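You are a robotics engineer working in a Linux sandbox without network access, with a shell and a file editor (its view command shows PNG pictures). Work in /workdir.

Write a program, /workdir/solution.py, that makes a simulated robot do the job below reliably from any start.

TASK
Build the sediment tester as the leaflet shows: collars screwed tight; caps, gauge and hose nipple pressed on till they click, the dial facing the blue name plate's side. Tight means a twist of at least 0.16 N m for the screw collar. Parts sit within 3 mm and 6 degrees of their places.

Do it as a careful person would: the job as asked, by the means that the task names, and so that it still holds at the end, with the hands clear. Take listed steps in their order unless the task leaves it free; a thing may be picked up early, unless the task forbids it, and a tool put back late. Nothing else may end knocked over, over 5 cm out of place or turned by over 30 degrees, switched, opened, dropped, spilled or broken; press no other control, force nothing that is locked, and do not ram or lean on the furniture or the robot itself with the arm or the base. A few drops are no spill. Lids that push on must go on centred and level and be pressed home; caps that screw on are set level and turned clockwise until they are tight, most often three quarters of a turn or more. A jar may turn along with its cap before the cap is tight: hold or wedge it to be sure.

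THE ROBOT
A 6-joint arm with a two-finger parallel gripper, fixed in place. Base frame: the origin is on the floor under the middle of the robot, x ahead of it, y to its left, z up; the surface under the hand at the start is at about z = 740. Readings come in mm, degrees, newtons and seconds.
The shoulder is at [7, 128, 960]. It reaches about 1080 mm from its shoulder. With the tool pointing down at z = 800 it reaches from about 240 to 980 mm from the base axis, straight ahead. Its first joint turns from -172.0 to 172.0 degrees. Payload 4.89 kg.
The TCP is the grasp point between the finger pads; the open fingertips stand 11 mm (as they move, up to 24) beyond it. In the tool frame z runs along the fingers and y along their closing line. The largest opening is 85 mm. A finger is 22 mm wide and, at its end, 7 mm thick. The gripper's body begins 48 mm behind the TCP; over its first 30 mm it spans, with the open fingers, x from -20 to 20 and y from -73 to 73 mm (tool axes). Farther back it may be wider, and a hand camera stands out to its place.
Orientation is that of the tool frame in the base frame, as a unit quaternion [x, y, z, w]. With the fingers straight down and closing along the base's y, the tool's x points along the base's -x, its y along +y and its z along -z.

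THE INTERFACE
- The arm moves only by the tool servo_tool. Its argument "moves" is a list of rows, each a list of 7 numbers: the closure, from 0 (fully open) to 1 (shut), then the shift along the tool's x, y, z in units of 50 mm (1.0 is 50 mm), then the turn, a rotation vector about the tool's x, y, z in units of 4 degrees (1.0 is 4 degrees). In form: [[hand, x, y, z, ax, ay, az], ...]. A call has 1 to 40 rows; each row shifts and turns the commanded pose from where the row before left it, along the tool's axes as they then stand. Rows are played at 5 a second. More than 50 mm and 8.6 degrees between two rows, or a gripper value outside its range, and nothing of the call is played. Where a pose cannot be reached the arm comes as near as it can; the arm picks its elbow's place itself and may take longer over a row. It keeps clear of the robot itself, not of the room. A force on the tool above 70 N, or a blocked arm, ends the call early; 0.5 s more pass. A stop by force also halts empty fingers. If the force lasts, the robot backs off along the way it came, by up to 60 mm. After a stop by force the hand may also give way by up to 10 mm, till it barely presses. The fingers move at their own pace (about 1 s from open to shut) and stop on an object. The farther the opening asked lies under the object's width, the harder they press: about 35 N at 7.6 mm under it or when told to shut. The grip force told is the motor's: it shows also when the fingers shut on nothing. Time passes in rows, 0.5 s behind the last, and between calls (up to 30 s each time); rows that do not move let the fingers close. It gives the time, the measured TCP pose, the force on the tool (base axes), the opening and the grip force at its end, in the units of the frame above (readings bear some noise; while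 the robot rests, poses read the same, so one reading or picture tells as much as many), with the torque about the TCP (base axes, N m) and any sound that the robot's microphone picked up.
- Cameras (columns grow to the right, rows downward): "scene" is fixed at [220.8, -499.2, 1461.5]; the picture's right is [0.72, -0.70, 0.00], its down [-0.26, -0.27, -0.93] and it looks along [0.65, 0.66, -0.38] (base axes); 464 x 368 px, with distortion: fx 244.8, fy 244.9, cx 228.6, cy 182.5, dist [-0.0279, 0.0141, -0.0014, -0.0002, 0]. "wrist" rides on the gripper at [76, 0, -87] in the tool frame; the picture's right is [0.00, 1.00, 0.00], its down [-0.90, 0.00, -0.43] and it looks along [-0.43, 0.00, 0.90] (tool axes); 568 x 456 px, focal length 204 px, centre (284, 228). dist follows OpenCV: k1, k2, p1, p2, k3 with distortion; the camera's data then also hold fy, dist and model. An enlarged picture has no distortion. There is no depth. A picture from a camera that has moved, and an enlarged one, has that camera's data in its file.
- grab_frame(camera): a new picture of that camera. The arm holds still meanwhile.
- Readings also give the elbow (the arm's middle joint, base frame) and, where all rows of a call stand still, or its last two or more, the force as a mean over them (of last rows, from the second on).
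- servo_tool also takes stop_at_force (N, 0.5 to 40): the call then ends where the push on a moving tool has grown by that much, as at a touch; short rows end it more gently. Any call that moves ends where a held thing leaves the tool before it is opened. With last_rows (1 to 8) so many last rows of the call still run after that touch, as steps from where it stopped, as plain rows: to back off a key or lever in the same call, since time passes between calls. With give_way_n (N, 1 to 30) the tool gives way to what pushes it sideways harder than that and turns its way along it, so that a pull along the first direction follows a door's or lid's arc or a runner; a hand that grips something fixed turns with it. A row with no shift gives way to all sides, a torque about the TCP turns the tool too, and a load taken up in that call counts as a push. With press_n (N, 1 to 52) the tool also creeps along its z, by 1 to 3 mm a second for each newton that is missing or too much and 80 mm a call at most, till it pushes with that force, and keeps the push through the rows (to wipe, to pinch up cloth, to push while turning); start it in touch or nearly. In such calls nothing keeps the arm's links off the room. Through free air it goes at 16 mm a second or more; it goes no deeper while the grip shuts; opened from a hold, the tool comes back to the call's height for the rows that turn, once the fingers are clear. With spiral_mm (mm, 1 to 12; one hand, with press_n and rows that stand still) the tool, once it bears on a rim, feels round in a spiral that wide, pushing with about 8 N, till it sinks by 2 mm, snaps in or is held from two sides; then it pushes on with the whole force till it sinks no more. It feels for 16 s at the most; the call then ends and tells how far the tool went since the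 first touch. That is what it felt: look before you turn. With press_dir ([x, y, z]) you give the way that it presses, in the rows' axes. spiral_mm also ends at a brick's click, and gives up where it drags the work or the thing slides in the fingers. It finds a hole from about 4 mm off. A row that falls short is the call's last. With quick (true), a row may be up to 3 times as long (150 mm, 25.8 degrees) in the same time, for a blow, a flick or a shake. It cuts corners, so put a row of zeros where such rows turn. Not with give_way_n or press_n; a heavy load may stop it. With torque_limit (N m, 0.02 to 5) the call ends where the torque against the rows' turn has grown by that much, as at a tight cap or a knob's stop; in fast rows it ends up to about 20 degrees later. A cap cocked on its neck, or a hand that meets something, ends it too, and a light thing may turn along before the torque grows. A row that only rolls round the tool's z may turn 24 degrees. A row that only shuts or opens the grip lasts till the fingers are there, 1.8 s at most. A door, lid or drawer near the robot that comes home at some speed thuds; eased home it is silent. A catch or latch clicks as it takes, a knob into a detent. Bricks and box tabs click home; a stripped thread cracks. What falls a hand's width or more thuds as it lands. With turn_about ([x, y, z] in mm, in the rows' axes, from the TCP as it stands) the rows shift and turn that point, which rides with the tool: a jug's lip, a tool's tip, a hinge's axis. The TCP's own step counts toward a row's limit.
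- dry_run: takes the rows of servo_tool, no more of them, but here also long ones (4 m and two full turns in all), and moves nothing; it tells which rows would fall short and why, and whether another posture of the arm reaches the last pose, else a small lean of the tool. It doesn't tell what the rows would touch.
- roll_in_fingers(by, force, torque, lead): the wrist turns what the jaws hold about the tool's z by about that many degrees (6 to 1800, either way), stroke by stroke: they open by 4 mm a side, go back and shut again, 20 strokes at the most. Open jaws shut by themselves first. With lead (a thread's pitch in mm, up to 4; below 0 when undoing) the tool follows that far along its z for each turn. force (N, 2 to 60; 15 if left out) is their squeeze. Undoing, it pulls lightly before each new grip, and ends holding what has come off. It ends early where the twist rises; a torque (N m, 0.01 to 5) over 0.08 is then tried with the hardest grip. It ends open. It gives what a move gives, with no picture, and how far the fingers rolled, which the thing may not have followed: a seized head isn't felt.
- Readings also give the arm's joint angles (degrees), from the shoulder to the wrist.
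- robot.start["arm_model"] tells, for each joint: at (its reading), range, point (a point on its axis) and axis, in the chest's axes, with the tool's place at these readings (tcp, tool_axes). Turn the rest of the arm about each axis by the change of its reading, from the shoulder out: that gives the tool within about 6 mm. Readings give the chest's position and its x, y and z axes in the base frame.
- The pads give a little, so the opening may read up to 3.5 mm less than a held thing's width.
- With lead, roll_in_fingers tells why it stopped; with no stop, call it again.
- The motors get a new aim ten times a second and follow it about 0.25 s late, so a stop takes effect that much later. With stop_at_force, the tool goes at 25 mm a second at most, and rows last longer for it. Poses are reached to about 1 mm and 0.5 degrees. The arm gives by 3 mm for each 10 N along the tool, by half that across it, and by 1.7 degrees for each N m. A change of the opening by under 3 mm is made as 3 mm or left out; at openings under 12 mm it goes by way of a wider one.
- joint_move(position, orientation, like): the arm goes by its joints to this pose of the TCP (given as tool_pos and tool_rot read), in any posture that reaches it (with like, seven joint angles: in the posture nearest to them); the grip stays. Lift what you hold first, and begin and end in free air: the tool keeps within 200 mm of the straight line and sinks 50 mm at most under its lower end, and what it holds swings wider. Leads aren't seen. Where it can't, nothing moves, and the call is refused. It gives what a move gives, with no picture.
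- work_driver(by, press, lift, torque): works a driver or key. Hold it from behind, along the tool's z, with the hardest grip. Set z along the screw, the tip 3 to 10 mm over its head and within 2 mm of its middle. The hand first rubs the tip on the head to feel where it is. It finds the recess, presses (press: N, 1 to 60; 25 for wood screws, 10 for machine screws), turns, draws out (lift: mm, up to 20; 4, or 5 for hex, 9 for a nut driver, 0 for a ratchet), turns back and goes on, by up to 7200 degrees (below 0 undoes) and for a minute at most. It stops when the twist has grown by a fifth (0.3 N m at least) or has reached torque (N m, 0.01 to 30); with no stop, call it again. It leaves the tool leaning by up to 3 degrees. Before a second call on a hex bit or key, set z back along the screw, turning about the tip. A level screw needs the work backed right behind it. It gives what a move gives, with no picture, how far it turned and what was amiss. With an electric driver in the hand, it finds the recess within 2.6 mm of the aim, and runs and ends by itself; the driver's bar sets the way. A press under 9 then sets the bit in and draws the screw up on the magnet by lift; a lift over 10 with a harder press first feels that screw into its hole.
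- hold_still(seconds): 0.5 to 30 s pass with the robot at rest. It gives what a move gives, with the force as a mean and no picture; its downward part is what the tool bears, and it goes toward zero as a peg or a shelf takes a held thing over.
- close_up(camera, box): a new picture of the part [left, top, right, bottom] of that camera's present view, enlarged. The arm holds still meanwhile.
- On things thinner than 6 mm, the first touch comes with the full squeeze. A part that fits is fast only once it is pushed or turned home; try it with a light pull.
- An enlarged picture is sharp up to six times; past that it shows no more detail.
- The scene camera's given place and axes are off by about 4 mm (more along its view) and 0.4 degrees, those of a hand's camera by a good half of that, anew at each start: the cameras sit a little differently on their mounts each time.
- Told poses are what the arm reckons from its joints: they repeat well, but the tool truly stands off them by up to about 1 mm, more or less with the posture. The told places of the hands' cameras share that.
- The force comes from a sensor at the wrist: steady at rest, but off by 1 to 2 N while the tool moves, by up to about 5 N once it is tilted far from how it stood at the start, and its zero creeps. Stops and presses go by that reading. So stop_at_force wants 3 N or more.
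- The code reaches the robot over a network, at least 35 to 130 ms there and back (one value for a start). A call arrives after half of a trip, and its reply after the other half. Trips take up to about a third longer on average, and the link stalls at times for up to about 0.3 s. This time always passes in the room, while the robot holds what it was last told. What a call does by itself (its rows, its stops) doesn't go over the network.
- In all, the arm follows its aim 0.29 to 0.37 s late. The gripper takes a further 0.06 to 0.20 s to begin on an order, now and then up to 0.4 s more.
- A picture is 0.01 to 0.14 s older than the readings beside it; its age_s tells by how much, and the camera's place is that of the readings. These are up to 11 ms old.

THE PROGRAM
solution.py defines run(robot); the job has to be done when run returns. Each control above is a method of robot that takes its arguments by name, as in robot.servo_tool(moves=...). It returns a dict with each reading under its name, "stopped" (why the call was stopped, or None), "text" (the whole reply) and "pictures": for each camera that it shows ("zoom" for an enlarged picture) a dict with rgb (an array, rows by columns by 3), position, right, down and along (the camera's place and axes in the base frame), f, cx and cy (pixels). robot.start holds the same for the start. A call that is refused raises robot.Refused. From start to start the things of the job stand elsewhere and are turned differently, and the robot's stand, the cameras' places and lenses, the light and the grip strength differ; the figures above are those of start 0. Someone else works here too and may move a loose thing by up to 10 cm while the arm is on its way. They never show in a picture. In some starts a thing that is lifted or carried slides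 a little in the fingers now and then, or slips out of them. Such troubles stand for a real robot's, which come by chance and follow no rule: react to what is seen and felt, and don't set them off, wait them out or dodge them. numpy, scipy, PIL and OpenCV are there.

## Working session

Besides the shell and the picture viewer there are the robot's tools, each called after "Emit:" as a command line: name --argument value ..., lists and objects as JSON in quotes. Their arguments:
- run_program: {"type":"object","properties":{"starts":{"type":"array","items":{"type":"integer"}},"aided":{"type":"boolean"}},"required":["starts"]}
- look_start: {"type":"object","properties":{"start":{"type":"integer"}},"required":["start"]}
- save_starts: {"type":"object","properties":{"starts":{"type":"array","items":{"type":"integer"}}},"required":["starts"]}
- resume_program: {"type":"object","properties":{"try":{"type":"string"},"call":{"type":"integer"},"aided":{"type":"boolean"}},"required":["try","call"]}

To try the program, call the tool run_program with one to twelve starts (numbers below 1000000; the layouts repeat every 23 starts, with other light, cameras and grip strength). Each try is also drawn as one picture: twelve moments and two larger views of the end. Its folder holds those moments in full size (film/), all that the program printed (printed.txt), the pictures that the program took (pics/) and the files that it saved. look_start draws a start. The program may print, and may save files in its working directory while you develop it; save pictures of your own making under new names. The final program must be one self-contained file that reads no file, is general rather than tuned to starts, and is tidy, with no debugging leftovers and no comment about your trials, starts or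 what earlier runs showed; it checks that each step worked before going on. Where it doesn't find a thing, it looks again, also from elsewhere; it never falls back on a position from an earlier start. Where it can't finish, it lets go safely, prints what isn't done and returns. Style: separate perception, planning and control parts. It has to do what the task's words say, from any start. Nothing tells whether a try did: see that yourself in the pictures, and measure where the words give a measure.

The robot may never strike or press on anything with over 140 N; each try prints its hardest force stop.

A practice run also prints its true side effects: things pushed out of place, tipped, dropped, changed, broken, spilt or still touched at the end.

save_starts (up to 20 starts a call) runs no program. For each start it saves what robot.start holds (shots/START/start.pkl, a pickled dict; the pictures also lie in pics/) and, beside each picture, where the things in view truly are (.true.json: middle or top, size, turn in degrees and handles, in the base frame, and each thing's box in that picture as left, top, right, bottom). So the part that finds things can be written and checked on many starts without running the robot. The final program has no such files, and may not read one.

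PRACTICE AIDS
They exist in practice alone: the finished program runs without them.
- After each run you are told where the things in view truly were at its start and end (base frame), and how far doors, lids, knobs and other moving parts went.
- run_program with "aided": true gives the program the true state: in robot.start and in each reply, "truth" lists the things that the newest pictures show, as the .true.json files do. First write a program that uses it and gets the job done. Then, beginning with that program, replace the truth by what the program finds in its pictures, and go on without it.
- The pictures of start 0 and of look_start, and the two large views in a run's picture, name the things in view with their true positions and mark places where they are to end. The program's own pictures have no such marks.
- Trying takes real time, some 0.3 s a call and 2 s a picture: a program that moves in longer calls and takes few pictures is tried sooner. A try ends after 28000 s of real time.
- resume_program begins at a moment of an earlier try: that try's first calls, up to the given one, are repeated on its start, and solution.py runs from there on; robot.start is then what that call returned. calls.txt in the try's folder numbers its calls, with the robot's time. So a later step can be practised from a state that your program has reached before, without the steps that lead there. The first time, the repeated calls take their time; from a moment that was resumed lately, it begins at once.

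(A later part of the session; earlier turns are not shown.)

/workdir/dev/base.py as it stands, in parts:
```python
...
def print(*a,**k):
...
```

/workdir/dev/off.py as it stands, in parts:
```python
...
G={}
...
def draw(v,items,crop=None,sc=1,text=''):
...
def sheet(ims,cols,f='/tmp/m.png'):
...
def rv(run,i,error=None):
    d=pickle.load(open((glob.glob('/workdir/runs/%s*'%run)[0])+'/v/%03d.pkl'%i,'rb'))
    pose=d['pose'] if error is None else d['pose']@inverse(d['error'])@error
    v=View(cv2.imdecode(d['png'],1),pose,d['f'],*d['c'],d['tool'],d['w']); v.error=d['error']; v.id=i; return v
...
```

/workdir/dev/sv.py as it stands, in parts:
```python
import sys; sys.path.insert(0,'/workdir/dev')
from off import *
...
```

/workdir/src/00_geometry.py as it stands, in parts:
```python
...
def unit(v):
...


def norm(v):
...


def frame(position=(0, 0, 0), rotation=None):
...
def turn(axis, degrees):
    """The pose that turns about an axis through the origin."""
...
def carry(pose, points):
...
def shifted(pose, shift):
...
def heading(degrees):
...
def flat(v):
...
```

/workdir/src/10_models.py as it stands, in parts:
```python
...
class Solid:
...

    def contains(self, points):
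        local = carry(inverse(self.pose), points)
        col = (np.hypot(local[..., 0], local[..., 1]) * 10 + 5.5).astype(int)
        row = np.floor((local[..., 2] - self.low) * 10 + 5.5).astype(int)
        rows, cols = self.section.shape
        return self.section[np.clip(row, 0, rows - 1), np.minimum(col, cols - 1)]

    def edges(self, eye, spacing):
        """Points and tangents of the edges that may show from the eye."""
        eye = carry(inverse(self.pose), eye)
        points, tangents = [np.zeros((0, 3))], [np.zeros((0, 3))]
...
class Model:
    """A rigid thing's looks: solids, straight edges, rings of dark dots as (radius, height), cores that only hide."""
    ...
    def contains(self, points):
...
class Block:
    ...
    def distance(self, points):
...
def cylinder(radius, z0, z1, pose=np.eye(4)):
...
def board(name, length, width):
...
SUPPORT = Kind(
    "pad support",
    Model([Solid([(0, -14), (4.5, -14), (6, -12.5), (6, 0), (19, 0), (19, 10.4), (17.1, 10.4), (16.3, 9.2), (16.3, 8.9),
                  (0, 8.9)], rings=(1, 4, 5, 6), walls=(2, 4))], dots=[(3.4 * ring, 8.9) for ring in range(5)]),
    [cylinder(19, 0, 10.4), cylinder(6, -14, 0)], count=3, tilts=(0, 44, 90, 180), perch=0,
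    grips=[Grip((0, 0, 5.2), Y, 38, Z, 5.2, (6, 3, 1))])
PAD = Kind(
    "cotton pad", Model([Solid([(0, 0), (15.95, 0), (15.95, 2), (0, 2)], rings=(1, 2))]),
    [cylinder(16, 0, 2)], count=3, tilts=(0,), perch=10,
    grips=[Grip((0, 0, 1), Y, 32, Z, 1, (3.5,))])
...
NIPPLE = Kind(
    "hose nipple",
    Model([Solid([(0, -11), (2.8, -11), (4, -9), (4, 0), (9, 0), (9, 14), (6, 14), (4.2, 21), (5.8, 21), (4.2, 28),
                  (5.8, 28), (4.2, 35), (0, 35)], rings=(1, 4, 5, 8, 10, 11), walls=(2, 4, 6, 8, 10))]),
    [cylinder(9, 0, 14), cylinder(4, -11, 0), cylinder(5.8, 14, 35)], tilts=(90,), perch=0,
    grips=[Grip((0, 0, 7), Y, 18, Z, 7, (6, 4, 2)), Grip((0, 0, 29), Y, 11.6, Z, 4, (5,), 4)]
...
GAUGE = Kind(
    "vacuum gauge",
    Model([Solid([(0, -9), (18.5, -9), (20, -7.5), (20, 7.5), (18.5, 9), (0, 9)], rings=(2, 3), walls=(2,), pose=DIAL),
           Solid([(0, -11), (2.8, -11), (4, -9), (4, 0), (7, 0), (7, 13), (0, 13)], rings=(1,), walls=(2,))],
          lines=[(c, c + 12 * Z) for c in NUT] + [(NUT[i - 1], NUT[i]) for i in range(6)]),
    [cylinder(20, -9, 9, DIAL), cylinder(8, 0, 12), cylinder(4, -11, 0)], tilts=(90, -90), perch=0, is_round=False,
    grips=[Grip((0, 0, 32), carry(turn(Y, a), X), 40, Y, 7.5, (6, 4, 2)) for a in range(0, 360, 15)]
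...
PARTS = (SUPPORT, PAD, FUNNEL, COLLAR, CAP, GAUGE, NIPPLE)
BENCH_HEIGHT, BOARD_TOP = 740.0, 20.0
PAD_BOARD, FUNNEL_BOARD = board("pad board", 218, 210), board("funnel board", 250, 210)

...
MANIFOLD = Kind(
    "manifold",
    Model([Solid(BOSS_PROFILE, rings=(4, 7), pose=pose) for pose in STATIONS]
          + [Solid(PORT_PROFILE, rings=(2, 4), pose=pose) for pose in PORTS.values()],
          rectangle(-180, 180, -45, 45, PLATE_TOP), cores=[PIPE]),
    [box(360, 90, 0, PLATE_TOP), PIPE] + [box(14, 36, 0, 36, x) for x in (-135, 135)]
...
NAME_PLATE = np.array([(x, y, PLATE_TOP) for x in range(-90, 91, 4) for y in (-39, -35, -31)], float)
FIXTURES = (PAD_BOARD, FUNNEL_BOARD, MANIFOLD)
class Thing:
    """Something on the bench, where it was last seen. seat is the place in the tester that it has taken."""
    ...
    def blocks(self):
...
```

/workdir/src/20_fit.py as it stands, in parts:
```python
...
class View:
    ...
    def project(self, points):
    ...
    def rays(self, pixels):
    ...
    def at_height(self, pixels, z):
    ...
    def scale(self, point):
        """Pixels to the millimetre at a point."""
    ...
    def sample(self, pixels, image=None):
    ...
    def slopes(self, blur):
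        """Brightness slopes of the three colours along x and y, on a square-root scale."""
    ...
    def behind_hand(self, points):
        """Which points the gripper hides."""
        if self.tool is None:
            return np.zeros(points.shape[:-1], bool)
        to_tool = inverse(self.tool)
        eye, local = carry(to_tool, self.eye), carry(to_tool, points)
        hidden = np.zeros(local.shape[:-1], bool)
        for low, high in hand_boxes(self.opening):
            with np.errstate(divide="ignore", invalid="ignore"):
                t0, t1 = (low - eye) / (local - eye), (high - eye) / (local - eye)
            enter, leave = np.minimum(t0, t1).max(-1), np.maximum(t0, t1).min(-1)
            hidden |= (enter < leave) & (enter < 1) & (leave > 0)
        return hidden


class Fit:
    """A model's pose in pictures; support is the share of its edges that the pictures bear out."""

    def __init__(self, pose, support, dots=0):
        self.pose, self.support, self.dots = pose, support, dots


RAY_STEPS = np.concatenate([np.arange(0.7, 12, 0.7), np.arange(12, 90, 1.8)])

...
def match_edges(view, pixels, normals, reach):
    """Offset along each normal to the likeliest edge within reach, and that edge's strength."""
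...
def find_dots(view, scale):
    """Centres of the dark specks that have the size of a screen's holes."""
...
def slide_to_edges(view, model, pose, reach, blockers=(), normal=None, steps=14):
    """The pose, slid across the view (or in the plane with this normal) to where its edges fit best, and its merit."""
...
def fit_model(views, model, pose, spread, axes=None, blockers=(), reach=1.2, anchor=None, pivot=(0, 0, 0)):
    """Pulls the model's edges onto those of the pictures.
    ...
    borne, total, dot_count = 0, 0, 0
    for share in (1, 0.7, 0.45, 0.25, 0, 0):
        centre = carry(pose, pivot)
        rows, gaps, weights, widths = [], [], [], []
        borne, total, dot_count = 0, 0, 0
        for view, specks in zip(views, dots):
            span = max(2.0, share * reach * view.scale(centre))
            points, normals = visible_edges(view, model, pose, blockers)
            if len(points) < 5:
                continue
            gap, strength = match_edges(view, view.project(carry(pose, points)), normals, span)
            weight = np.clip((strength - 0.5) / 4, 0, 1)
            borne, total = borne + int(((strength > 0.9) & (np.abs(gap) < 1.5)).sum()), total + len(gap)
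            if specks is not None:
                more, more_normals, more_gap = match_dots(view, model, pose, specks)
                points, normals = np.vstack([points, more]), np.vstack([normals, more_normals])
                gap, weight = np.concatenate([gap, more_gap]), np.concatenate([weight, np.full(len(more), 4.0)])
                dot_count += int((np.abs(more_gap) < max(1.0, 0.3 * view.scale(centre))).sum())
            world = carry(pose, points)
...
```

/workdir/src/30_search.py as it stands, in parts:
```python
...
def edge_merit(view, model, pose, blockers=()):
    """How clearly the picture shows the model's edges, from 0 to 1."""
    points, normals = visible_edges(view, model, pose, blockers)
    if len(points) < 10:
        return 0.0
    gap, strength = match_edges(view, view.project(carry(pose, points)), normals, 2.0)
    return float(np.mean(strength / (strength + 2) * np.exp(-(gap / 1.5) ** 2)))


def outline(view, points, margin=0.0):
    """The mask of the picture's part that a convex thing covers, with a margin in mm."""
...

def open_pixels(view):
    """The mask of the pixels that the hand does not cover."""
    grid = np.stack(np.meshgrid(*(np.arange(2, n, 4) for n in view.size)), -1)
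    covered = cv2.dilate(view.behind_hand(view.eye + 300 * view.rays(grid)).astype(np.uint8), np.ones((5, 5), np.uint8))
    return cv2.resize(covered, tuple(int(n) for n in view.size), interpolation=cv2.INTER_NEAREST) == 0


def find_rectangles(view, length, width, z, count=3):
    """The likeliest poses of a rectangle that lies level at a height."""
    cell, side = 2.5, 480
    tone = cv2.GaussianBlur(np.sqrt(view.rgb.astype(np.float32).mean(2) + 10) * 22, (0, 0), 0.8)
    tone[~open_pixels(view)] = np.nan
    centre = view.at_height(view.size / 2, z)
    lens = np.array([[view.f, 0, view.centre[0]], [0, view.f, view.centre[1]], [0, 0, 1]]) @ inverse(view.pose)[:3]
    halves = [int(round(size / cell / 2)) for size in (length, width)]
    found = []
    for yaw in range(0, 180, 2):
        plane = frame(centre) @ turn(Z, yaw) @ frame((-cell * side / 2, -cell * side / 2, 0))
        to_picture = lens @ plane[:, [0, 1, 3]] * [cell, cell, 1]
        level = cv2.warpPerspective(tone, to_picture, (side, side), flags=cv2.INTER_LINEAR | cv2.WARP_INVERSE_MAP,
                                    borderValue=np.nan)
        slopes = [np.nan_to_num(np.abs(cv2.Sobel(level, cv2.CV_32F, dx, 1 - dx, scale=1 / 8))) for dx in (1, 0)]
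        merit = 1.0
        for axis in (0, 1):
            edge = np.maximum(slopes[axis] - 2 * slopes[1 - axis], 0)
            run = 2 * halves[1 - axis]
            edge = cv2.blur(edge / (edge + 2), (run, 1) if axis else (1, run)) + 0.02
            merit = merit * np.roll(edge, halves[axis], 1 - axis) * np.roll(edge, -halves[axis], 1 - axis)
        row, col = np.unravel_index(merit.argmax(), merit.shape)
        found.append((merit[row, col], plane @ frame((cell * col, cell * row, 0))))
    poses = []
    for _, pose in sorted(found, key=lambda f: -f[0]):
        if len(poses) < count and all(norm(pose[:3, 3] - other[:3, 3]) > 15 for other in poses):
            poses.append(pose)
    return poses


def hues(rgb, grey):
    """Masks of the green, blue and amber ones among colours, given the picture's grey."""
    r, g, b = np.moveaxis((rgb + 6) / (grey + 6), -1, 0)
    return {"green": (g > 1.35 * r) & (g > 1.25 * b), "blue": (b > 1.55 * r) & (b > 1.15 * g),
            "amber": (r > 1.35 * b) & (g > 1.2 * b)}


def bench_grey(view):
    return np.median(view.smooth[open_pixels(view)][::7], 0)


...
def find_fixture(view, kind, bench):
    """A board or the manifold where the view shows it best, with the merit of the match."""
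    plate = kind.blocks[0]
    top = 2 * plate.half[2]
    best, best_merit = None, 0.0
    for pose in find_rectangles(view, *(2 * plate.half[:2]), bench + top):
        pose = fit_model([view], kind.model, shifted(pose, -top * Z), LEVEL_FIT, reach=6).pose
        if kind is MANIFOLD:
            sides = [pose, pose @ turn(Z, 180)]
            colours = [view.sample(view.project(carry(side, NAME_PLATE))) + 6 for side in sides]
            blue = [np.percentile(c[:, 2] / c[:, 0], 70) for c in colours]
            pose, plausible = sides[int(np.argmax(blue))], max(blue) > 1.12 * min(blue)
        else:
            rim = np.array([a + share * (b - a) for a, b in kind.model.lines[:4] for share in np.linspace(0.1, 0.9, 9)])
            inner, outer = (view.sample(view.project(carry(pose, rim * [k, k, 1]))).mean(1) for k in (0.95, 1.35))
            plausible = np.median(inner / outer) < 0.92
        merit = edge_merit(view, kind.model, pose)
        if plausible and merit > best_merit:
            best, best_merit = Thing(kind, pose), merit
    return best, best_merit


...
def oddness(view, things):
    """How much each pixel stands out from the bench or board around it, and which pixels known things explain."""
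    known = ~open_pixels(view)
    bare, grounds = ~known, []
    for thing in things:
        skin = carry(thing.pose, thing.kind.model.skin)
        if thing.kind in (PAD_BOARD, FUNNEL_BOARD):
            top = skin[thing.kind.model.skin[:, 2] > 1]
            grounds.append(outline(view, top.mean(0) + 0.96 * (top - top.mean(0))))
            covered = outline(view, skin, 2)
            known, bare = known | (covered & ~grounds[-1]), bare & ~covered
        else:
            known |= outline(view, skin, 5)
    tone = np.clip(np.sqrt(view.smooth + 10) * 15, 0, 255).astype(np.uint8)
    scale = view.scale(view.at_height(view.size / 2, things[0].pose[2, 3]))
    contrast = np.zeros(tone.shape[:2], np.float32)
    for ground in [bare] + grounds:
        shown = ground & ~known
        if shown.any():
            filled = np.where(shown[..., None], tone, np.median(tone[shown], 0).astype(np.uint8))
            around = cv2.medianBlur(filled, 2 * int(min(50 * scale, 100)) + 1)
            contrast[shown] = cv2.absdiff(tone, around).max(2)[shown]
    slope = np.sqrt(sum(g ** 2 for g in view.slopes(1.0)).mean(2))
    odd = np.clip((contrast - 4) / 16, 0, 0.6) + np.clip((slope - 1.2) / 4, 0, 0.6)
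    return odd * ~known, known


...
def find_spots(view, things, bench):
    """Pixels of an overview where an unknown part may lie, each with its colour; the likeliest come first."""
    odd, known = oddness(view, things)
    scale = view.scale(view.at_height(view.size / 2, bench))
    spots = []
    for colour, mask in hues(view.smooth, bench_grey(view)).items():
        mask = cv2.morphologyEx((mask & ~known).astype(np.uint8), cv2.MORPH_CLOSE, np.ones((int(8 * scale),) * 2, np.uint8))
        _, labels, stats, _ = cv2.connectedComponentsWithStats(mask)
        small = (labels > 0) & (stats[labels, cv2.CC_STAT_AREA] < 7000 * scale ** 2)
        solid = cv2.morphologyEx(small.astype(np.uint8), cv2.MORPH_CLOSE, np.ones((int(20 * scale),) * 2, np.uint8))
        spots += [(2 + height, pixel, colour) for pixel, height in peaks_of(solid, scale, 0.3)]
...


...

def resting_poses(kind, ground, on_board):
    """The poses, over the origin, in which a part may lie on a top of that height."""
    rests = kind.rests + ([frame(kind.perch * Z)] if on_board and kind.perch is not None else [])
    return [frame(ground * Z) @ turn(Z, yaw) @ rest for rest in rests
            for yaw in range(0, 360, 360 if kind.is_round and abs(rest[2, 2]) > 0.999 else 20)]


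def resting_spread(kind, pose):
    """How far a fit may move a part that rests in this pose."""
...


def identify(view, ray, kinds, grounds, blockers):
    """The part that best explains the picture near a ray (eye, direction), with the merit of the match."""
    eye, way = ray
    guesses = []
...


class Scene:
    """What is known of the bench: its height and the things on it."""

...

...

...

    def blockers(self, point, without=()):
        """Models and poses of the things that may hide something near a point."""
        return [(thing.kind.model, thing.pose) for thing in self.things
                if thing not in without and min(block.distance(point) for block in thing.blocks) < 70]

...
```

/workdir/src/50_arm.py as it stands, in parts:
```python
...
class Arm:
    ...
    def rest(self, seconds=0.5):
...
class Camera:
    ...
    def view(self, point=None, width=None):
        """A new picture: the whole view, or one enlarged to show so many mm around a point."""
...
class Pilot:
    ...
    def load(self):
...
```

```bash
cd /workdir; tail -4 runs/021_start6/log.txt; grep -v "^   " runs/021_start0/log.txt | cut -c1-170; grep CAL runs/021*/log.txt
```

```text
   #21 t62 [ 434.9  572.9 1056.6] F [-0.1  0.1  0.8] Tz 0.02 w 85.1 0.1
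   view 10
FIX v10 funnel board funnel board [462.2 568.6 750.1] tilt 0 dir 38 0.48
   #23 t71 [  88.8 -366.1 1076.3] F [0.4 0.2 0.3] Tz 0.01 w 85.1 0.0 out of reach, approached as far as the arm can: row 37 (row 37: the arm would meet the robot's body; short by 20.0 mm and 0.0 degrees)
FIX v1 pad board pad board [440.9 450.8 750.3] tilt 0 dir 47 0.61
FIX v1 funnel board funnel board [429.3 466.8 750. ] tilt 0 dir 137 0.53
FIX v1 manifold manifold [606.7 293.4 784.4] tilt 0 dir 59 0.60
FIX v2 pad board pad board [441.5 452.7 750.3] tilt 0 dir 47 0.51
FIX v2 funnel board funnel board [457.4 442.3 750.2] tilt 0 dir 137 0.43
FIX v2 manifold manifold [608.4 293.4 784.4] tilt 0 dir 59 0.61
FIX v3 funnel board funnel board [448.7 460.5 750.1] tilt 0 dir 48 0.57
FIX v3 manifold manifold [606.7 293.  784.4] tilt 0 dir 59 0.64
FIX v4 funnel board funnel board [885.4  -2.3 750.2] tilt 0 dir 136 0.59
FIX v5 funnel board funnel board [882.7  -2.3 750.4] tilt 0 dir 136 0.60
IDENT v7 cotton pad [491.7 506.9 771.4] tilt 0 dir -0 merit 0.49 0.1s ['n pad'] [[760.0, 1.0]]
CAL 7 [ 0.37 -2.84  1.52] [-0.09 -0.12  0.22] [489.42 506.13 768.08] 2.4610789730413134
IDENT v16 cotton pad [491.  508.2 771.2] tilt 0 dir 0 merit 0.46 0.1s ['n pad'] [[760.0, 1.0]]
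IDENT v17 cotton pad [359.7 642.9 741. ] tilt 0 dir -0 merit 0.31 0.0s ['n pad'] [[740.0, 0.0]]
IDENT v18 cotton pad [443.5 356.3 771.4] tilt 0 dir 0 merit 0.69 0.1s ['n pad'] [[760.0, 1.0]]
IDENT v19 cotton pad [488.7 411.5 771.2] tilt 0 dir 0 merit 0.27 0.1s ['n pad'] [[760.0, 1.0]]
CAL 7 [0. 0. 0.] [0. 0. 0.] [491.   508.23 770.22] inf
IDENT v28 cotton pad [490.3 407.6 771.2] tilt 0 dir -0 merit 0.26 0.1s ['n pad'] [[760.0, 1.0]]
IDENT v29 cotton pad [440.3 453.5 771.2] tilt 0 dir -0 merit 0.27 0.1s ['n pad'] [[760.0, 1.0]]
IDENT v30 cotton pad [492.6 514.  761.2] tilt 0 dir -0 merit 0.38 0.1s ['n pad'] [[760.0, 1.0]]
IDENT v31 cotton pad [575.1 499.8 761.2] tilt 0 dir -0 merit 0.25 0.1s ['n pad'] [[760.0, 1.0], [740.0, 0.0]]
IDENT v32 cotton pad [393.4 403.6 771.3] tilt 0 dir -0 merit 0.60 0.1s ['n pad'] [[760.0, 1.0]]
IDENT v33 cotton pad [138.5 234.9 741. ] tilt 0 dir 0 merit 0.21 0.0s ['n pad'] [[740.0, 0.0]]
IDENT v34 cotton pad [492.  166.8 741. ] tilt 0 dir -0 merit 0.24 0.1s ['n pad'] [[748.0, 0.0], [740.0, 0.0]]
CAL 7 [-0.1  -2.16  2.16] [0.19 0.06 0.26] [441.49 354.3  770.18] 0.6497800714650563
IDENT v43 dust cap [490.3 407.9 766.3] tilt 0 dir -0 merit 0.72 0.6s ['t cap'] [[760.0, 1.0]]
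IDENT v44 dust cap [440.4 454.3 766.4] tilt 0 dir -0 merit 0.73 0.6s ['t cap'] [[760.0, 1.0]]
IDENT v45 dust cap [390.6 500.6 766.3] tilt 0 dir 0 merit 0.56 0.6s ['t cap'] [[760.0, 1.0]]
IDENT v46 pad support [491.5 510.5 771.8] tilt 46 dir -122 merit 0.61 2.1s ['pport', 'n pad', 'gauge', 'ipple'] [[760.0, 1.0]]
IDENT v47 pad support [360.5 630.9 752.6] tilt 0 dir 0 merit 0.87 1.7s ['pport', 'n pad', 'gauge', 'ipple'] [[740.0, 0.0]]
IDENT v48 cotton pad [441.2 355.2 771.4] tilt 0 dir 0 merit 0.87 2.2s ['pport', 'n pad', 'gauge', 'ipple'] [[760.0, 1.0]]
IDENT v49 vacuum gauge [498.9 191.4 749.2] tilt 90 dir -88 merit 0.22 1.6s ['pport', 'n pad', 'gauge', 'ipple'] [[740.0, 0.0]]
IDENT v50 pad support [583.9 493.6 752.1] tilt 45 dir 56 merit 0.55 3.4s ['pport', 'n pad', 'gauge', 'ipple'] [[760.0, 1.0], [740.0, 0.0]]
IDENT v51 cotton pad [556.2 268.3 741.2] tilt 0 dir 0 merit 0.18 1.1s ['n pad', 'gauge', 'ipple'] [[740.0, 0.0]]
IDENT v52 cotton pad [341.7 447.7 771.4] tilt 0 dir 0 merit 0.79 1.5s ['n pad', 'gauge', 'ipple'] [[760.0, 1.0]]
IDENT v53 hose nipple [434.2 353.1 769.2] tilt 90 dir -144 merit 0.24 1.9s ['gauge', 'ipple'] [[760.0, 1.0], [740.0, 0.0]]
IDENT v54 hose nipple [331.7 445.3 769.2] tilt 90 dir -120 merit 0.20 2.1s ['gauge', 'ipple'] [[760.0, 1.0], [740.0, 0.0]]
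IDENT v55 vacuum gauge [380.8 506.  769.2] tilt 93 dir -31 merit 0.45 2.1s ['gauge', 'ipple'] [[760.0, 1.0], [740.0, 0.0]]
IDENT v56 hose nipple [665.  550.8 749.2] tilt 90 dir -130 merit 0.20 0.9s ['gauge', 'ipple'] [[740.0, 0.0]]
IDENT v58 screw collar [941.6 -60.7 774. ] tilt 0 dir -0 merit 0.66 0.7s ['ollar'] [[760.0, 1.0]]
IDENT v59 filter funnel [869.9 109.7 797.6] tilt 0 dir -0 merit 0.76 1.3s ['unnel'] [[760.0, 1.0], [740.0, 0.0]]
IDENT v60 filter funnel [930.9  50.3 797.6] tilt 0 dir -0 merit 0.77 1.2s ['unnel'] [[760.0, 1.0], [740.0, 0.0]]
IDENT v61 filter funnel [991.9  -9.1 797.6] tilt 0 dir -0 merit 0.72 0.6s ['unnel'] [[760.0, 1.0]]
IDENT v62 screw collar [880.5  -1.3 774.1] tilt 0 dir -0 merit 0.64 0.7s ['ollar'] [[760.0, 1.0]]
IDENT v63 screw collar [819.6  58.  774.2] tilt 0 dir -0 merit 0.70 0.8s ['ollar'] [[760.0, 1.0]]
IDENT v64 vacuum gauge [744.9 -52.4 749.1] tilt 90 dir 113 merit 0.50 1.0s ['gauge', 'ipple'] [[740.0, 0.0]]
IDENT v65 hose nipple [741.8  55.1 749.1] tilt 91 dir -151 merit 0.44 0.6s ['ipple'] [[760.0, 1.0], [740.0, 0.0]]
IDENT v66 hose nipple [758.8 -60.5 749.2] tilt 90 dir -156 merit 0.20 0.7s ['ipple'] [[760.0, 1.0], [740.0, 0.0]]
IDENT v67 hose nipple [730.5 -35.8 749.2] tilt 90 dir -134 merit 0.24 0.6s ['ipple'] [[760.0, 1.0], [740.0, 0.0]]
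IDENT v68 hose nipple [ 834.6 -136.6  749.2] tilt 90 dir -131 merit 0.15 0.6s ['ipple'] [[760.0, 1.0], [740.0, 0.0]]
IDENT v69 hose nipple [873.3   0.6 769.1] tilt 90 dir 49 merit 0.26 0.5s ['ipple'] [[760.0, 1.0]]
IDENT v70 hose nipple [927.4 -66.2 769.1] tilt 90 dir -130 merit 0.21 0.4s ['ipple'] [[760.0, 1.0]]
IDENT v71 hose nipple [925.3  62.1 772.1] tilt 0 dir 0 merit 0.35 0.4s ['ipple'] [[760.0, 1.0]]
IDENT v73 hose nipple [741.6  55.6 749.1] tilt 91 dir -151 merit 0.54 0.3s ['ipple'] [[740.0, 0.0]]
runs/021_start0/log.txt:CAL 7 [ 0.37 -2.84  1.52] [-0.09 -0.12  0.22] [489.42 506.13 768.08] 2.4610789730413134
runs/021_start0/log.txt:CAL 7 [0. 0. 0.] [0. 0. 0.] [491.   508.23 770.22] inf
runs/021_start0/log.txt:CAL 7 [-0.1  -2.16  2.16] [0.19 0.06 0.26] [441.49 354.3  770.18] 0.6497800714650563
runs/021_start12/log.txt:CAL 6 [0. 0. 0.] [0. 0. 0.] [512.43 682.78 770.25] inf
runs/021_start12/log.txt:CAL 6 [0. 0. 0.] [0. 0. 0.] [510.9  683.58 770.34] inf
runs/021_start12/log.txt:CAL 6 [0. 0. 0.] [0. 0. 0.] [515.02 688.5  760.28] inf
runs/021_start12/log.txt:CAL 7 [-0.65 -2.15 -0.47] [-0.01 -0.07  0.13] [378.78 626.06 771.09] 0.5317760835275556
runs/021_start3/log.txt:CAL 6 [0. 0. 0.] [0. 0. 0.] [524.44 616.48 769.93] inf
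runs/021_start3/log.txt:CAL 7 [0. 0. 0.] [0. 0. 0.] [576.15 568.19 759.83] inf
runs/021_start3/log.txt:CAL 7 [-0.17  0.09 -4.61] [-0.12 -0.06  0.09] [425.12 513.58 769.79] 0.5035349800414297
```

```bash
cd /workdir && cat > dev/idv.py <<'E'
import sys; sys.path.insert(0,'/workdir/dev')
from off import *
K={k.name:k for k in PARTS+FIXTURES}
def idrec(run,i): return pickle.load(open(glob.glob('/workdir/runs/%s*'%run)[0]+'/v/%03d.id'%i,'rb'))
def crop(v,im,P,r=45):
    u=v.project(P); h=int(r*v.scale(P)); im=cv2.getRectSubPix(im,(2*h,2*h),(float(u[0]),float(u[1]))); return cv2.resize(im,(240,240),interpolation=cv2.INTER_AREA)
if __name__=='__main__':
    ims=[]
    for a in sys.argv[1:]:
        run,ids=a.split(':')
        for i in map(int,ids.split(',')):
            v=rv(run,i); d=idrec(run,i); k=K[d['found'][0]]; T=d['found'][1]
            im=crop(v,draw(v,[(k.model,T)]),carry(T,k.model.middle)); cv2.putText(im,'%d %s %.2f'%(i,k.name[-7:],d['merit']),(3,13),0,.45,(0,255,255)); ims.append(im)
    sheet(ims,6)
E
python3 dev/idv.py 021_start0:7,18,45,46,47,50,55,58,59,64,65,73; grep -h IDENT runs/021_start{3,12}/log.txt | grep -v "'n pad'\] " | awk '{for(i=1;i<=NF;i++) if($i=="merit" && $(i+1)>0.33) print}' | cut -c7-80
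```

```text
v53 dust cap [523.2 517.1 765.9] tilt 0 dir 0 merit 0.77 0.6s ['t cap'] [[
v54 dust cap [475.2 565.3 766. ] tilt 0 dir 0 merit 0.77 0.6s ['t cap'] [[
v55 dust cap [427.2 613.5 766. ] tilt 0 dir 0 merit 0.68 0.6s ['t cap'] [[
v56 pad support [526.2 616.  758.3] tilt 0 dir -0 merit 1.11 2.1s ['pport'
v57 pad support [574.1 567.9 758.3] tilt 0 dir -0 merit 0.81 2.2s ['pport'
v58 cotton pad [424.3 514.4 771.1] tilt 0 dir 0 merit 0.93 2.5s ['pport', 
v59 pad support [667.7 667.2 758.8] tilt 91 dir 131 merit 0.52 1.6s ['ppor
v60 hose nipple [416.5 753.7 748.8] tilt 90 dir -174 merit 0.39 1.0s ['n p
v61 cotton pad [376.3 562.6 771.1] tilt 0 dir 0 merit 0.87 1.4s ['n pad', 
v65 vacuum gauge [416.  615.3 768.9] tilt 91 dir -12 merit 0.44 2.0s ['gau
v68 screw collar [873.5 167.6 773.9] tilt 0 dir -0 merit 0.74 0.7s ['ollar
v69 screw collar [933.4 107.3 773.8] tilt 0 dir -0 merit 0.74 0.7s ['ollar
v70 screw collar [993.4  47.1 773.6] tilt 0 dir -0 merit 0.72 0.7s ['ollar
v71 filter funnel [1044.6   97.9  797.3] tilt 0 dir 0 merit 0.78 1.2s ['un
v72 filter funnel [984.6 158.2 797.4] tilt 0 dir 0 merit 0.79 1.1s ['unnel
v73 filter funnel [924.6 218.6 797.5] tilt 0 dir 0 merit 0.78 1.2s ['unnel
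v74 vacuum gauge [725.4  69.5 748.6] tilt 90 dir 166 merit 0.60 1.2s ['gau
v75 hose nipple [873.8 -35.6 748.8] tilt 91 dir -99 merit 0.49 0.4s ['ippl
v58 dust cap [472.1 591.1 767.2] tilt 0 dir 0 merit 0.74 0.6s ['t cap'] [[
v59 dust cap [445.8 653.9 767.2] tilt 0 dir -0 merit 0.77 0.6s ['t cap'] [
v60 dust cap [419.6 716.8 767.2] tilt 0 dir -0 merit 0.66 0.5s ['t cap'] [
v61 pad support [538.8 619.  759.7] tilt 0 dir -0 merit 1.08 2.3s ['pport'
v62 pad support [512.5 681.9 759.7] tilt 0 dir -0 merit 1.11 2.3s ['pport'
v63 pad support [486.2 744.7 759.6] tilt 0 dir -0 merit 1.04 2.0s ['pport'
v64 cotton pad [379.5 626.1 772.2] tilt 0 dir 0 merit 0.92 1.5s ['n pad', 
v65 cotton pad [405.7 563.3 772.2] tilt 0 dir -0 merit 0.94 1.4s ['n pad',
v66 cotton pad [353.2 688.8 772.2] tilt 0 dir 0 merit 0.84 1.5s ['n pad', 
v69 vacuum gauge [546.4 612.3 750.1] tilt 90 dir 96 merit 0.34 2.1s ['gaug
v73 screw collar [941.2 174.6 775.3] tilt 0 dir -0 merit 0.76 0.8s ['ollar
v74 screw collar [1005.3  118.4  775.3] tilt 0 dir 0 merit 0.72 0.7s ['oll
v75 filter funnel [989.  228.8 798.8] tilt 0 dir 0 merit 0.80 1.2s ['unnel
v76 filter funnel [925.1 285.1 798.6] tilt 0 dir 0 merit 0.77 1.3s ['unnel
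v77 filter funnel [1053.1  172.6  798.9] tilt 0 dir 0 merit 0.76 1.2s ['un
v78 screw collar [877.4 230.8 775.2] tilt 0 dir -0 merit 0.76 0.8s ['ollar
v79 hose nipple [789.  135.8 750.1] tilt 90 dir 75 merit 0.50 1.0s ['gauge
v80 vacuum gauge [701.6 165.9 750. ] tilt 90 dir 13 merit 0.66 0.6s ['gaug
```

View /tmp/m.png

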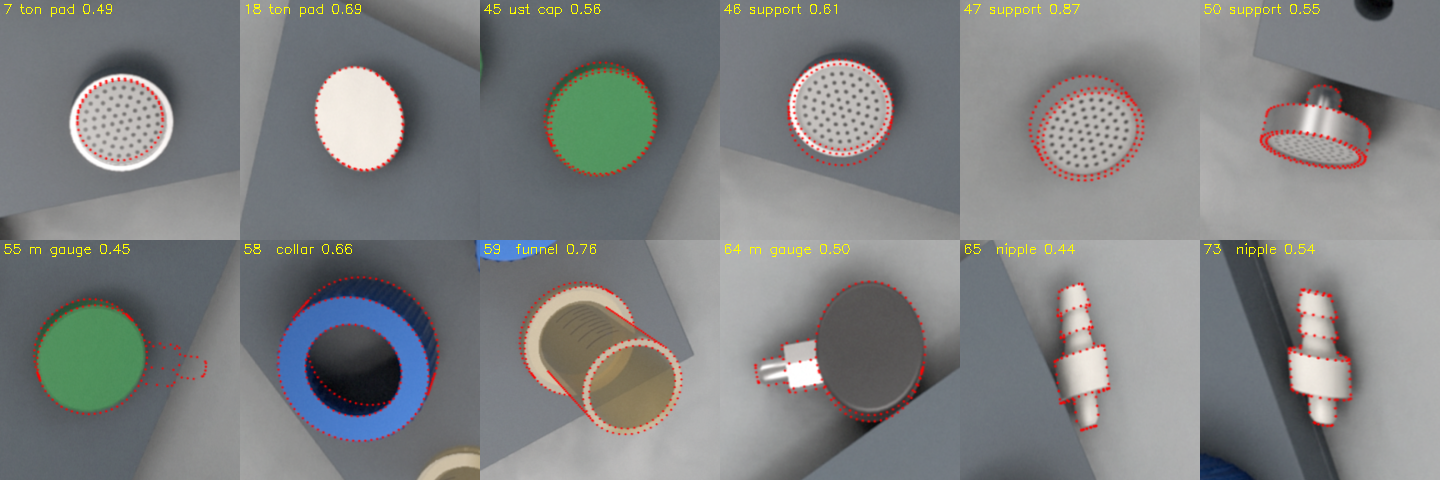

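```bash
cd /workdir && grep FIX runs/021_start6/log.txt | cut -c1-100; cat > /tmp/t.py <<'E'
import sys,time; sys.path.insert(0,'/workdir/dev')
from idv import *
for run in ('021_start0','021_start3','021_start12'):
    S=pickle.load(open(f'/workdir/runs/{run}/scene.pkl','rb'))
    n=len(glob.glob(f'/workdir/runs/{run}/v/*.pkl'))
    vs=[v for v in (rv(run,i,S['error']) for i in range(1,n+1)) if v.f<400]
    for name,T,_ in S['things'][:3]:
        k=K[name]
        if k is MANIFOLD: continue
        for v in vs:
            if norm((v.eye-T[:3,3])[:2])>150: continue
            out=[]
            for a,b in k.model.lines:
                P=a+np.linspace(.05,.95,40)[:,None]*(b-a); o=unit(flat(a+b))
                W=carry(T,P); px=v.project(W); d=v.project(carry(T,P+o))-px; al=unit(px[-1]-px[0]); nn=al[::-1]*[-1,1]
                g,s=match_edges(v,px,np.tile(nn,(40,1)),3.)
                out.append('%5.1f(%3.1f)'%(np.median(g/(d@nn)),np.median(s)))
            print(run,name,v.id,*out)
E
python3 /tmp/t.py
```

```text
FIX v1 pad board pad board [ 657.9 -277.3  750. ] tilt 0 dir 45 0.39
FIX v1 funnel board funnel board [967.8  76.6 750.2] tilt 0 dir 115 0.78
FIX v1 manifold None 0.00
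FIX v2 pad board None 0.00
FIX v2 funnel board None 0.00
FIX v2 manifold None 0.00
FIX v3 pad board pad board [960.1  93.4 750. ] tilt 0 dir 115 0.64
FIX v3 funnel board funnel board [967.1  78.1 750.2] tilt 0 dir 115 0.70
FIX v3 manifold manifold [642.9 372.3 784. ] tilt 0 dir 41 0.23
FIX v4 pad board pad board [ 540.5 -319.   749.8] tilt 0 dir 135 0.41
FIX v4 funnel board funnel board [ 553.1 -324.8  750. ] tilt 0 dir 136 0.44
FIX v4 manifold None 0.00
FIX v5 pad board None 0.00
FIX v5 funnel board None 0.00
FIX v5 manifold None 0.00
FIX v6 pad board pad board [453.  561.1 750.1] tilt 0 dir 38 0.70
FIX v6 funnel board funnel board [463.7 569.5 749.9] tilt 0 dir 38 0.59
FIX v6 manifold manifold [656.  373.2 784.1] tilt 0 dir 32 0.73
FIX v7 pad board pad board [452.9 561.3 750.1] tilt 0 dir 38 0.73
FIX v7 funnel board funnel board [464.  570.  749.9] tilt 0 dir 38 0.58
FIX v7 manifold manifold [655.7 373.3 784.1] tilt 0 dir 32 0.76
FIX v8 pad board pad board [453.3 561.6 750.1] tilt 0 dir 38 0.57
FIX v8 funnel board funnel board [463.  569.1 750.1] tilt 0 dir 38 0.48
FIX v9 funnel board None 0.00
FIX v10 funnel board funnel board [462.2 568.6 750.1] tilt 0 dir 38 0.48
021_start0 pad board 1   2.1(7.9)  -0.4(7.4)  -0.7(9.5)  -2.7(0.0)   0.9(8.0)   4.5(7.0)  -0.7(0.4)  -2.8(0.0)
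021_start0 pad board 2   0.4(8.1)  -0.4(7.3)  -0.0(4.4)   0.8(4.6)  -4.4(0.2)  -1.4(0.2)   4.2(3.8)   0.4(4.4)
021_start0 pad board 6   0.4(8.5)  -0.5(7.8)  -0.1(4.7)   1.1(4.9)  -4.5(0.1)  -3.5(0.2)   4.4(4.3)   0.7(4.3)
021_start0 pad board 15   0.0(8.7)  -0.5(7.4)   0.8(4.0)   1.3(4.5)  -2.5(0.2)  -4.1(0.3)   4.3(3.6)  -0.0(3.2)
021_start0 pad board 42   0.1(7.8)  -0.3(8.1)   0.1(6.3)   0.2(4.6)   4.3(7.8)  -2.4(0.2)  -4.2(0.4)   0.9(4.2)
021_start0 funnel board 5  -0.6(6.8)   0.1(7.2)  -0.1(2.3)  -0.4(11.3)  -3.7(0.3)   3.6(7.3)   3.6(2.1)  -4.3(0.3)
021_start0 funnel board 57  -0.2(5.1)  -0.0(8.7)  -0.1(5.6)  -0.1(10.3)  -4.1(0.3)   3.3(7.0)   2.2(5.7)  -5.1(0.1)
021_start3 pad board 1   1.2(6.7)   1.4(8.6)  -0.2(10.8)   0.8(5.7)   0.9(6.6)  -0.9(0.3)   0.1(0.3)   2.2(5.7)
021_start3 pad board 2   0.4(8.4)   1.1(8.0)  -0.1(6.1)   0.8(6.5)  -4.9(0.0)  -4.1(0.1)   4.6(4.8)   1.6(6.4)
021_start3 pad board 6   0.4(8.7)   1.0(8.1)   0.3(5.8)   1.3(5.9)  -3.3(0.2)  -0.9(0.2)   2.7(2.6)   1.0(5.9)
021_start3 pad board 8   0.0(9.3)   0.8(7.1)   1.5(3.2)   0.4(6.9)  -3.5(0.4)  -2.9(0.3)   0.6(2.6)   1.7(6.8)
021_start3 pad board 52   0.0(7.5)   0.5(8.2)   0.1(7.3)   1.4(5.8)   4.0(7.7)  -2.6(0.2)  -5.4(0.0)   2.7(5.5)
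021_start3 funnel board 67   2.0(0.9)   0.0(8.5)   0.5(8.4)   0.0(9.9)  -6.1(0.0)   3.7(8.6)  -0.7(8.9)  -2.7(0.2)
021_start12 pad board 3   0.6(10.0)  -0.1(7.2)  -0.4(9.5)  -1.5(2.9)   4.4(7.1)  -1.9(1.1)  -1.5(0.5)   0.3(2.7)
021_start12 pad board 6   0.7(9.4)  -0.2(6.8)  -0.5(9.4)  -1.5(2.7)   4.6(9.3)  -1.7(2.4)  -2.7(0.5)   0.1(2.7)
021_start12 pad board 14  -0.0(9.1)  -0.3(6.7)   0.4(7.4)  -0.8(2.7)  -0.5(0.4)  -2.6(0.6)  -0.7(1.2)   0.9(2.2)
021_start12 pad board 57   0.1(8.6)  -0.1(7.3)   0.2(9.6)  -0.6(3.0)   2.7(8.4)  -3.2(0.9)  -4.5(0.5)   0.5(2.4)
021_start12 funnel board 5  -0.4(6.4)   0.7(5.1)   0.5(8.3)   0.7(12.1)  -1.1(1.1)   1.6(5.0)   1.8(8.3)  -2.0(0.4)
021_start12 funnel board 72  -0.7(9.8)   0.2(9.4)   0.5(12.3)   0.4(9.9)  -0.8(0.6)   4.2(9.4)  -0.9(12.6)  -1.5(0.7)
```

```bash
cd /workdir && python3 - <<'E'
p='/workdir/src/10_models.py'; s=open(p).read()
s=s.replace('board("pad board", 218, 210)','board("pad board", 219.5, 210)')
s=s.replace('''    def contains(self, points):
        return self.distance(points) < -0.4
''','''    def contains(self, points):
        return self.distance(points) < -0.4

    def corners(self):
        if self.is_round:
            foot = [self.half[0] * heading(a) for a in range(0, 360, 15)]
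        else:
            foot = [self.half * (x, y, 0) for x in (-1, 1) for y in (-1, 1)]
        return carry(self.pose, [point + side * self.half[-1] * Z for point in foot for side in (-1, 1)])
''')
s=s.replace("[cylinder(16, 0, 2)], count=3,",'[cylinder(16, 0, 2)], "white", 3,')
s=s.replace("cylinder(5.8, 14, 35)], tilts",'cylinder(5.8, 14, 35)], "white", tilts')
s=s.replace("cylinder(4, -11, 0)], tilts=(90, -90), perch=0, is_round=False,",'cylinder(4, -11, 0)], "black",\n    tilts=(90, -90), perch=0, is_round=False,')
s=s.replace("cylinder(6, -14, 0)], count=3,",'cylinder(6, -14, 0)], "steel", 3,')
open(p,'w').write(s)

p='/workdir/src/30_search.py'; s=open(p).read()
a=s.index("def hues"); b=s.index("def bench_grey")
s=s[:a]+'''def silhouette(view, things, margin=0.0):
    """The mask of the picture's part that things cover, with a margin in mm."""
    mask = np.zeros(view.rgb.shape[:2], bool)
    for thing in things:
        for block in thing.blocks:
            mask |= outline(view, block.corners(), margin)
    return mask


HUES = ("green", "blue", "amber")


def colour_masks(rgb, grey):
    """Which of the colours are of each named sort, given the bench's grey."""
    r, g, b = np.moveaxis((rgb + 6) / (grey + 6), -1, 0)
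    masks = {"green": (g > 1.35 * r) & (g > 1.25 * b), "blue": (b > 1.55 * r) & (b > 1.15 * g),
             "amber": (r > 1.35 * b) & (g > 1.2 * b)}
    neutral = ~(masks["green"] | masks["blue"] | masks["amber"])
    return dict(masks, steel=neutral, white=neutral & (g > 1.08), black=neutral & (g < 0.62))


'''+s[b:]
s=s.replace('''    for colour, mask in hues(view.smooth, bench_grey(view)).items():
        mask = cv2.morphologyEx((mask & ~known)''','''    masks = colour_masks(view.smooth, bench_grey(view))
    for colour in HUES:
        mask = cv2.morphologyEx((masks[colour] & ~known)''')
s=s.replace('''        merit = edge_merit(view, kind.model, pose)
        if plausible''','''        sides = [edge_merit(view, Model([], [line]), pose) for line in kind.model.lines[:4]]
        merit = np.prod(sides) ** 0.25
        if plausible''')
s=s.replace("            sides = [pose, pose @ turn(Z, 180)]\n            colours = [view.sample(view.project(carry(side, NAME_PLATE))) + 6 for side in sides]","            ways = [pose, pose @ turn(Z, 180)]\n            colours = [view.sample(view.project(carry(way, NAME_PLATE))) + 6 for way in ways]")
s=s.replace("pose, plausible = sides[","pose, plausible = ways[")
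s=s.replace("    if len(points) < 10:\n        return 0.0\n    gap, strength","    if len(points) < 5:\n        return 0.0\n    gap, strength")
s=s.replace("            known |= outline(view, skin, 5)","            known |= silhouette(view, [thing], 5)")
a=s.index("def resting_poses"); b=s.index("def resting_spread")
s=s[:a]+'''def resting_poses(kind, ground, on_board):
    """For each way in which a part may lie on a top of that height, its poses over the origin."""
    rests = kind.rests + ([frame(kind.perch * Z)] if on_board and kind.perch is not None else [])
    return [[frame(ground * Z) @ turn(Z, yaw) @ rest
             for yaw in range(0, 360, 360 if kind.is_round and abs(rest[2, 2]) > 0.999 else 20)] for rest in rests]


'''+s[b:]
a=s.index("def identify"); b=s.index("class Scene")
s=s[:a]+'''def blockers_of(things):
    return [(thing.kind.model, thing.pose) for thing in things]


def cues(view, thing, neighbours, grey):
    """How well a picture bears out a part: its edges, its share of the right colour, dots on it, and stray edges round it."""
    scale = view.scale(thing.middle)
    inside = silhouette(view, [thing])
    if not inside.any():
        return 0.0, 0.0, 0, 0.0
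    colour = colour_masks(view.smooth[inside], grey)[thing.kind.colour].mean()
    dots = find_dots(view, scale).astype(int)
    around = silhouette(view, [thing], 10) & ~silhouette(view, [thing], 2.5) & ~view.covered
    for other in neighbours:
        if other.kind in (PAD_BOARD, FUNNEL_BOARD):
            top = other.blocks[0].corners()[1::2]
            around &= ~silhouette(view, [other], 3) | outline(view, top.mean(0) + 0.97 * (top - top.mean(0)))
        else:
            around &= ~silhouette(view, [other], 3)
    slope = np.sqrt(sum(g[around] ** 2 for g in view.slopes(1.8)).mean(1))
    return (edge_merit(view, thing.kind.model, thing.pose, blockers_of(neighbours)), colour,
            int(inside[dots[:, 1], dots[:, 0]].sum()), (slope > 4).sum() / max(len(slope), 100))


def likeness(view, thing, neighbours, grey):
    edges, colour, dots, stray = cues(view, thing, neighbours, grey)
    return edges


def identify(view, ray, kinds, grounds, neighbours, grey):
    """The part that best explains the picture near a ray (eye, direction), with the merit of the match."""
    eye, way = ray
    best, best_merit = None, 0.0
    for kind, (ground, on_board) in itertools.product(kinds, grounds):
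        for poses in resting_poses(kind, ground, on_board):
            guesses = []
            for pose in poses:
                middle = carry(pose, kind.model.middle)
                pose = shifted(pose, eye + way * (middle[2] - eye[2]) / way[2] - middle)
                guesses.append(slide_to_edges(view, kind.model, pose, 14 if kind.colour in HUES else 27, normal=Z))
            for pose, _ in sorted(guesses, key=lambda guess: -guess[1])[:3]:
                thing = Thing(kind, fit_model([view], kind.model, pose, resting_spread(kind, pose), reach=3,
                                              blockers=blockers_of(neighbours), pivot=kind.model.middle).pose)
                merit = likeness(view, thing, neighbours, grey)
                if merit > best_merit:
                    best, best_merit = thing, merit
    return best, best_merit


'''+s[b:]
a=s.index("def open_pixels"); b=s.index("def find_rectangles")
s=s[:a]+s[b:]
s=s.replace("~open_pixels(view)","view.covered").replace("open_pixels(view)","~view.covered")
s=s.replace("known = view.covered\n","known = view.covered.copy()\n")
s=s.replace('''    def blockers(self, point, without=()):
        """Models and poses of the things that may hide something near a point."""
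        return [(thing.kind.model, thing.pose) for thing in self.things
''','''    def near(self, point, without=()):
        """The things that may hide, or show beside, something at a point."""
        return [thing for thing in self.things
''')
open(p,'w').write(s)

p='/workdir/src/20_fit.py'; s=open(p).read()
s=s.replace('''        return hidden


class Fit''','''        return hidden

    @functools.cached_property
    def covered(self):
        """The mask of the pixels that the gripper covers."""
        grid = np.stack(np.meshgrid(*(np.arange(2, n, 4) for n in self.size)), -1)
        mask = cv2.dilate(self.behind_hand(self.eye + 300 * self.rays(grid)).astype(np.uint8), np.ones((5, 5), np.uint8))
        return cv2.resize(mask, tuple(int(n) for n in self.size), interpolation=cv2.INTER_NEAREST) > 0


class Fit''')
open(p,'w').write(s)
E
cat > /tmp/t.py <<'E'
import sys,time; sys.path.insert(0,'/workdir/dev')
from idv import *
import off
run=sys.argv[1]
S=pickle.load(open(f'/workdir/runs/{run}/scene.pkl','rb'))
sc=Scene(); sc.bench=S['bench']; sc.things=[Thing(K[n],T) for n,T,_ in S['things'][:3]]
ids=sorted(int(f[-6:-3]) for f in glob.glob(f'/workdir/runs/{run}/v/*.id'))
grey=bench_grey(rv(run,2))
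rec=[]
def lk(view,thing,nb,grey):
    c=cues(view,thing,nb,grey); rec.append((thing,c)); return c[0]
off.G['likeness']=lk
for i in ids:
    v=rv(run,i); d=idrec(run,i)
    if norm(v.error[:3,3])==0: continue
    kinds=[K[n] for n in d['kinds']]
    if kinds[0].colour not in HUES: kinds=[SUPPORT,PAD,GAUGE,NIPPLE]
    P=v.at_height(v.project(d['ray'][0]+d['ray'][1]*400),765)
    rec.clear(); t,m=identify(v,d['ray'],kinds,d['grounds'],sc.near(P),grey)
    out=''
    for k in kinds:
        t,c=max((r for r in rec if r[0].kind is k),key=lambda r:r[1][0])
        if c[0]>.3: out+=' | %s t%.0f z%.0f e%.2f c%.2f d%d s%.2f'%(k.name[-5:],t.tilt,t.middle[2],*c)
    if out: print(i,P[:2].round(),out)
E
python3 /tmp/t.py 021_start0 > /tmp/o0 & python3 /tmp/t.py 021_start3 > /tmp/o3; wait; cat /tmp/o0 /tmp/o3
```

```text
43 [491. 407.]  | t cap t0 z766 e0.72 c0.99 d0 s0.10
44 [440. 454.]  | t cap t0 z766 e0.73 c0.99 d0 s0.04
45 [389. 501.]  | t cap t0 z766 e0.56 c0.99 d3 s0.00
46 [485. 507.]  | pport t180 z773 e0.60 c1.00 d62 s0.15 | n pad t0 z771 e0.46 c0.84 d61 s0.36 | gauge t88 z769 e0.30 c0.15 d62 s0.03 | ipple t0 z772 e0.40 c0.85 d24 s0.40
47 [355. 614.]  | pport t0 z753 e0.57 c1.00 d61 s0.04 | n pad t0 z741 e0.36 c0.75 d57 s0.18 | ipple t90 z749 e0.33 c0.58 d38 s0.24
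48 [431. 355.]  | n pad t0 z771 e0.87 c0.99 d0 s0.01
50 [570. 494.]  | pport t45 z752 e0.55 c1.00 d1 s0.12
52 [331. 447.]  | n pad t0 z771 e0.79 c0.99 d0 s0.00
54 [309. 474.]  | n pad t0 z771 e0.81 c0.99 d0 s0.00
55 [353. 519.]  | pport t43 z752 e0.32 c0.24 d0 s0.10 | gauge t93 z769 e0.45 c0.17 d1 s0.00
56 [641. 541.]  | pport t95 z759 e0.62 c1.00 d0 s0.34
58 [945. -61.]  | ollar t0 z774 e0.66 c0.73 d0 s0.00
59 [876. 123.]  | unnel t0 z798 e0.76 c0.68 d0 s0.00
60 [943.  58.]  | unnel t0 z798 e0.77 c0.66 d0 s0.00
61 [1008.   -8.]  | unnel t0 z798 e0.72 c0.76 d0 s0.00
62 [896.   9.]  | ollar t0 z774 e0.64 c0.66 d2 s0.00
63 [837.  60.]  | ollar t0 z774 e0.70 c0.66 d1 s0.00
64 [758. -62.]  | pport t0 z753 e0.43 c1.00 d0 s0.16 | gauge t90 z749 e0.50 c0.80 d0 s0.10
65 [737.  47.]  | ipple t91 z749 e0.44 c0.68 d0 s0.03
66 [782. -67.]  | pport t91 z779 e0.30 c1.00 d0 s0.17 | gauge t90 z749 e0.51 c0.92 d1 s0.07
67 [724.  -8.]  | pport t0 z772 e0.36 c1.00 d0 s0.15 | gauge t90 z749 e0.49 c0.89 d0 s0.12
71 [904.  84.]  | pport t90 z779 e0.43 c0.99 d0 s0.14
73 [722.  64.]  | ipple t91 z749 e0.54 c0.72 d0 s0.37
53 [524. 517.]  | t cap t0 z766 e0.77 c0.98 d0 s0.15
54 [475. 566.]  | t cap t0 z766 e0.77 c0.98 d1 s0.09
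55 [427. 614.]  | t cap t0 z766 e0.68 c0.98 d0 s0.03
56 [520. 615.]  | pport t0 z758 e0.81 c1.00 d61 s0.17 | n pad t0 z771 e0.51 c0.72 d61 s0.35 | ipple t0 z772 e0.34 c0.75 d25 s0.39
57 [571. 566.]  | pport t0 z758 e0.73 c1.00 d18 s0.19 | n pad t0 z771 e0.54 c0.99 d17 s0.41 | ipple t0 z772 e0.32 c0.96 d12 s0.47
58 [415. 512.]  | pport t95 z779 e0.54 c1.00 d0 s0.02 | n pad t0 z771 e0.93 c0.99 d0 s0.01
59 [647. 666.]  | pport t91 z759 e0.52 c1.00 d0 s0.25
60 [416. 722.]  | pport t0 z752 e0.63 c1.00 d61 s0.03 | n pad t0 z741 e0.34 c0.00 d53 s0.22 | ipple t90 z749 e0.39 c0.00 d40 s0.24
61 [367. 562.]  | n pad t0 z771 e0.87 c0.98 d0 s0.00
62 [432. 452.]  | pport t94 z759 e0.46 c1.00 d0 s0.06
63 [389. 494.]  | pport t180 z772 e0.31 c1.00 d0 s0.00
64 [565. 531.]  | pport t45 z752 e0.38 c1.00 d14 s0.31
65 [390. 631.]  | pport t44 z752 e0.36 c0.22 d0 s0.12 | gauge t93 z769 e0.45 c0.17 d0 s0.03
68 [876. 175.]  | ollar t0 z774 e0.74 c0.86 d1 s0.05
69 [939. 112.]  | ollar t0 z774 e0.74 c0.86 d0 s0.03
70 [999.  49.]  | ollar t0 z774 e0.72 c0.80 d2 s0.03
71 [1065.  103.]  | unnel t0 z797 e0.78 c0.81 d0 s0.02
72 [1008.  174.]  | unnel t0 z797 e0.79 c0.71 d1 s0.03
73 [939. 239.]  | unnel t0 z797 e0.78 c0.71 d0 s0.04
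74 [739.  64.]  | pport t180 z752 e0.42 c1.00 d0 s0.17 | gauge t90 z749 e0.60 c0.82 d1 s0.07
75 [869. -29.]  | ipple t91 z749 e0.49 c0.74 d1 s0.16
```

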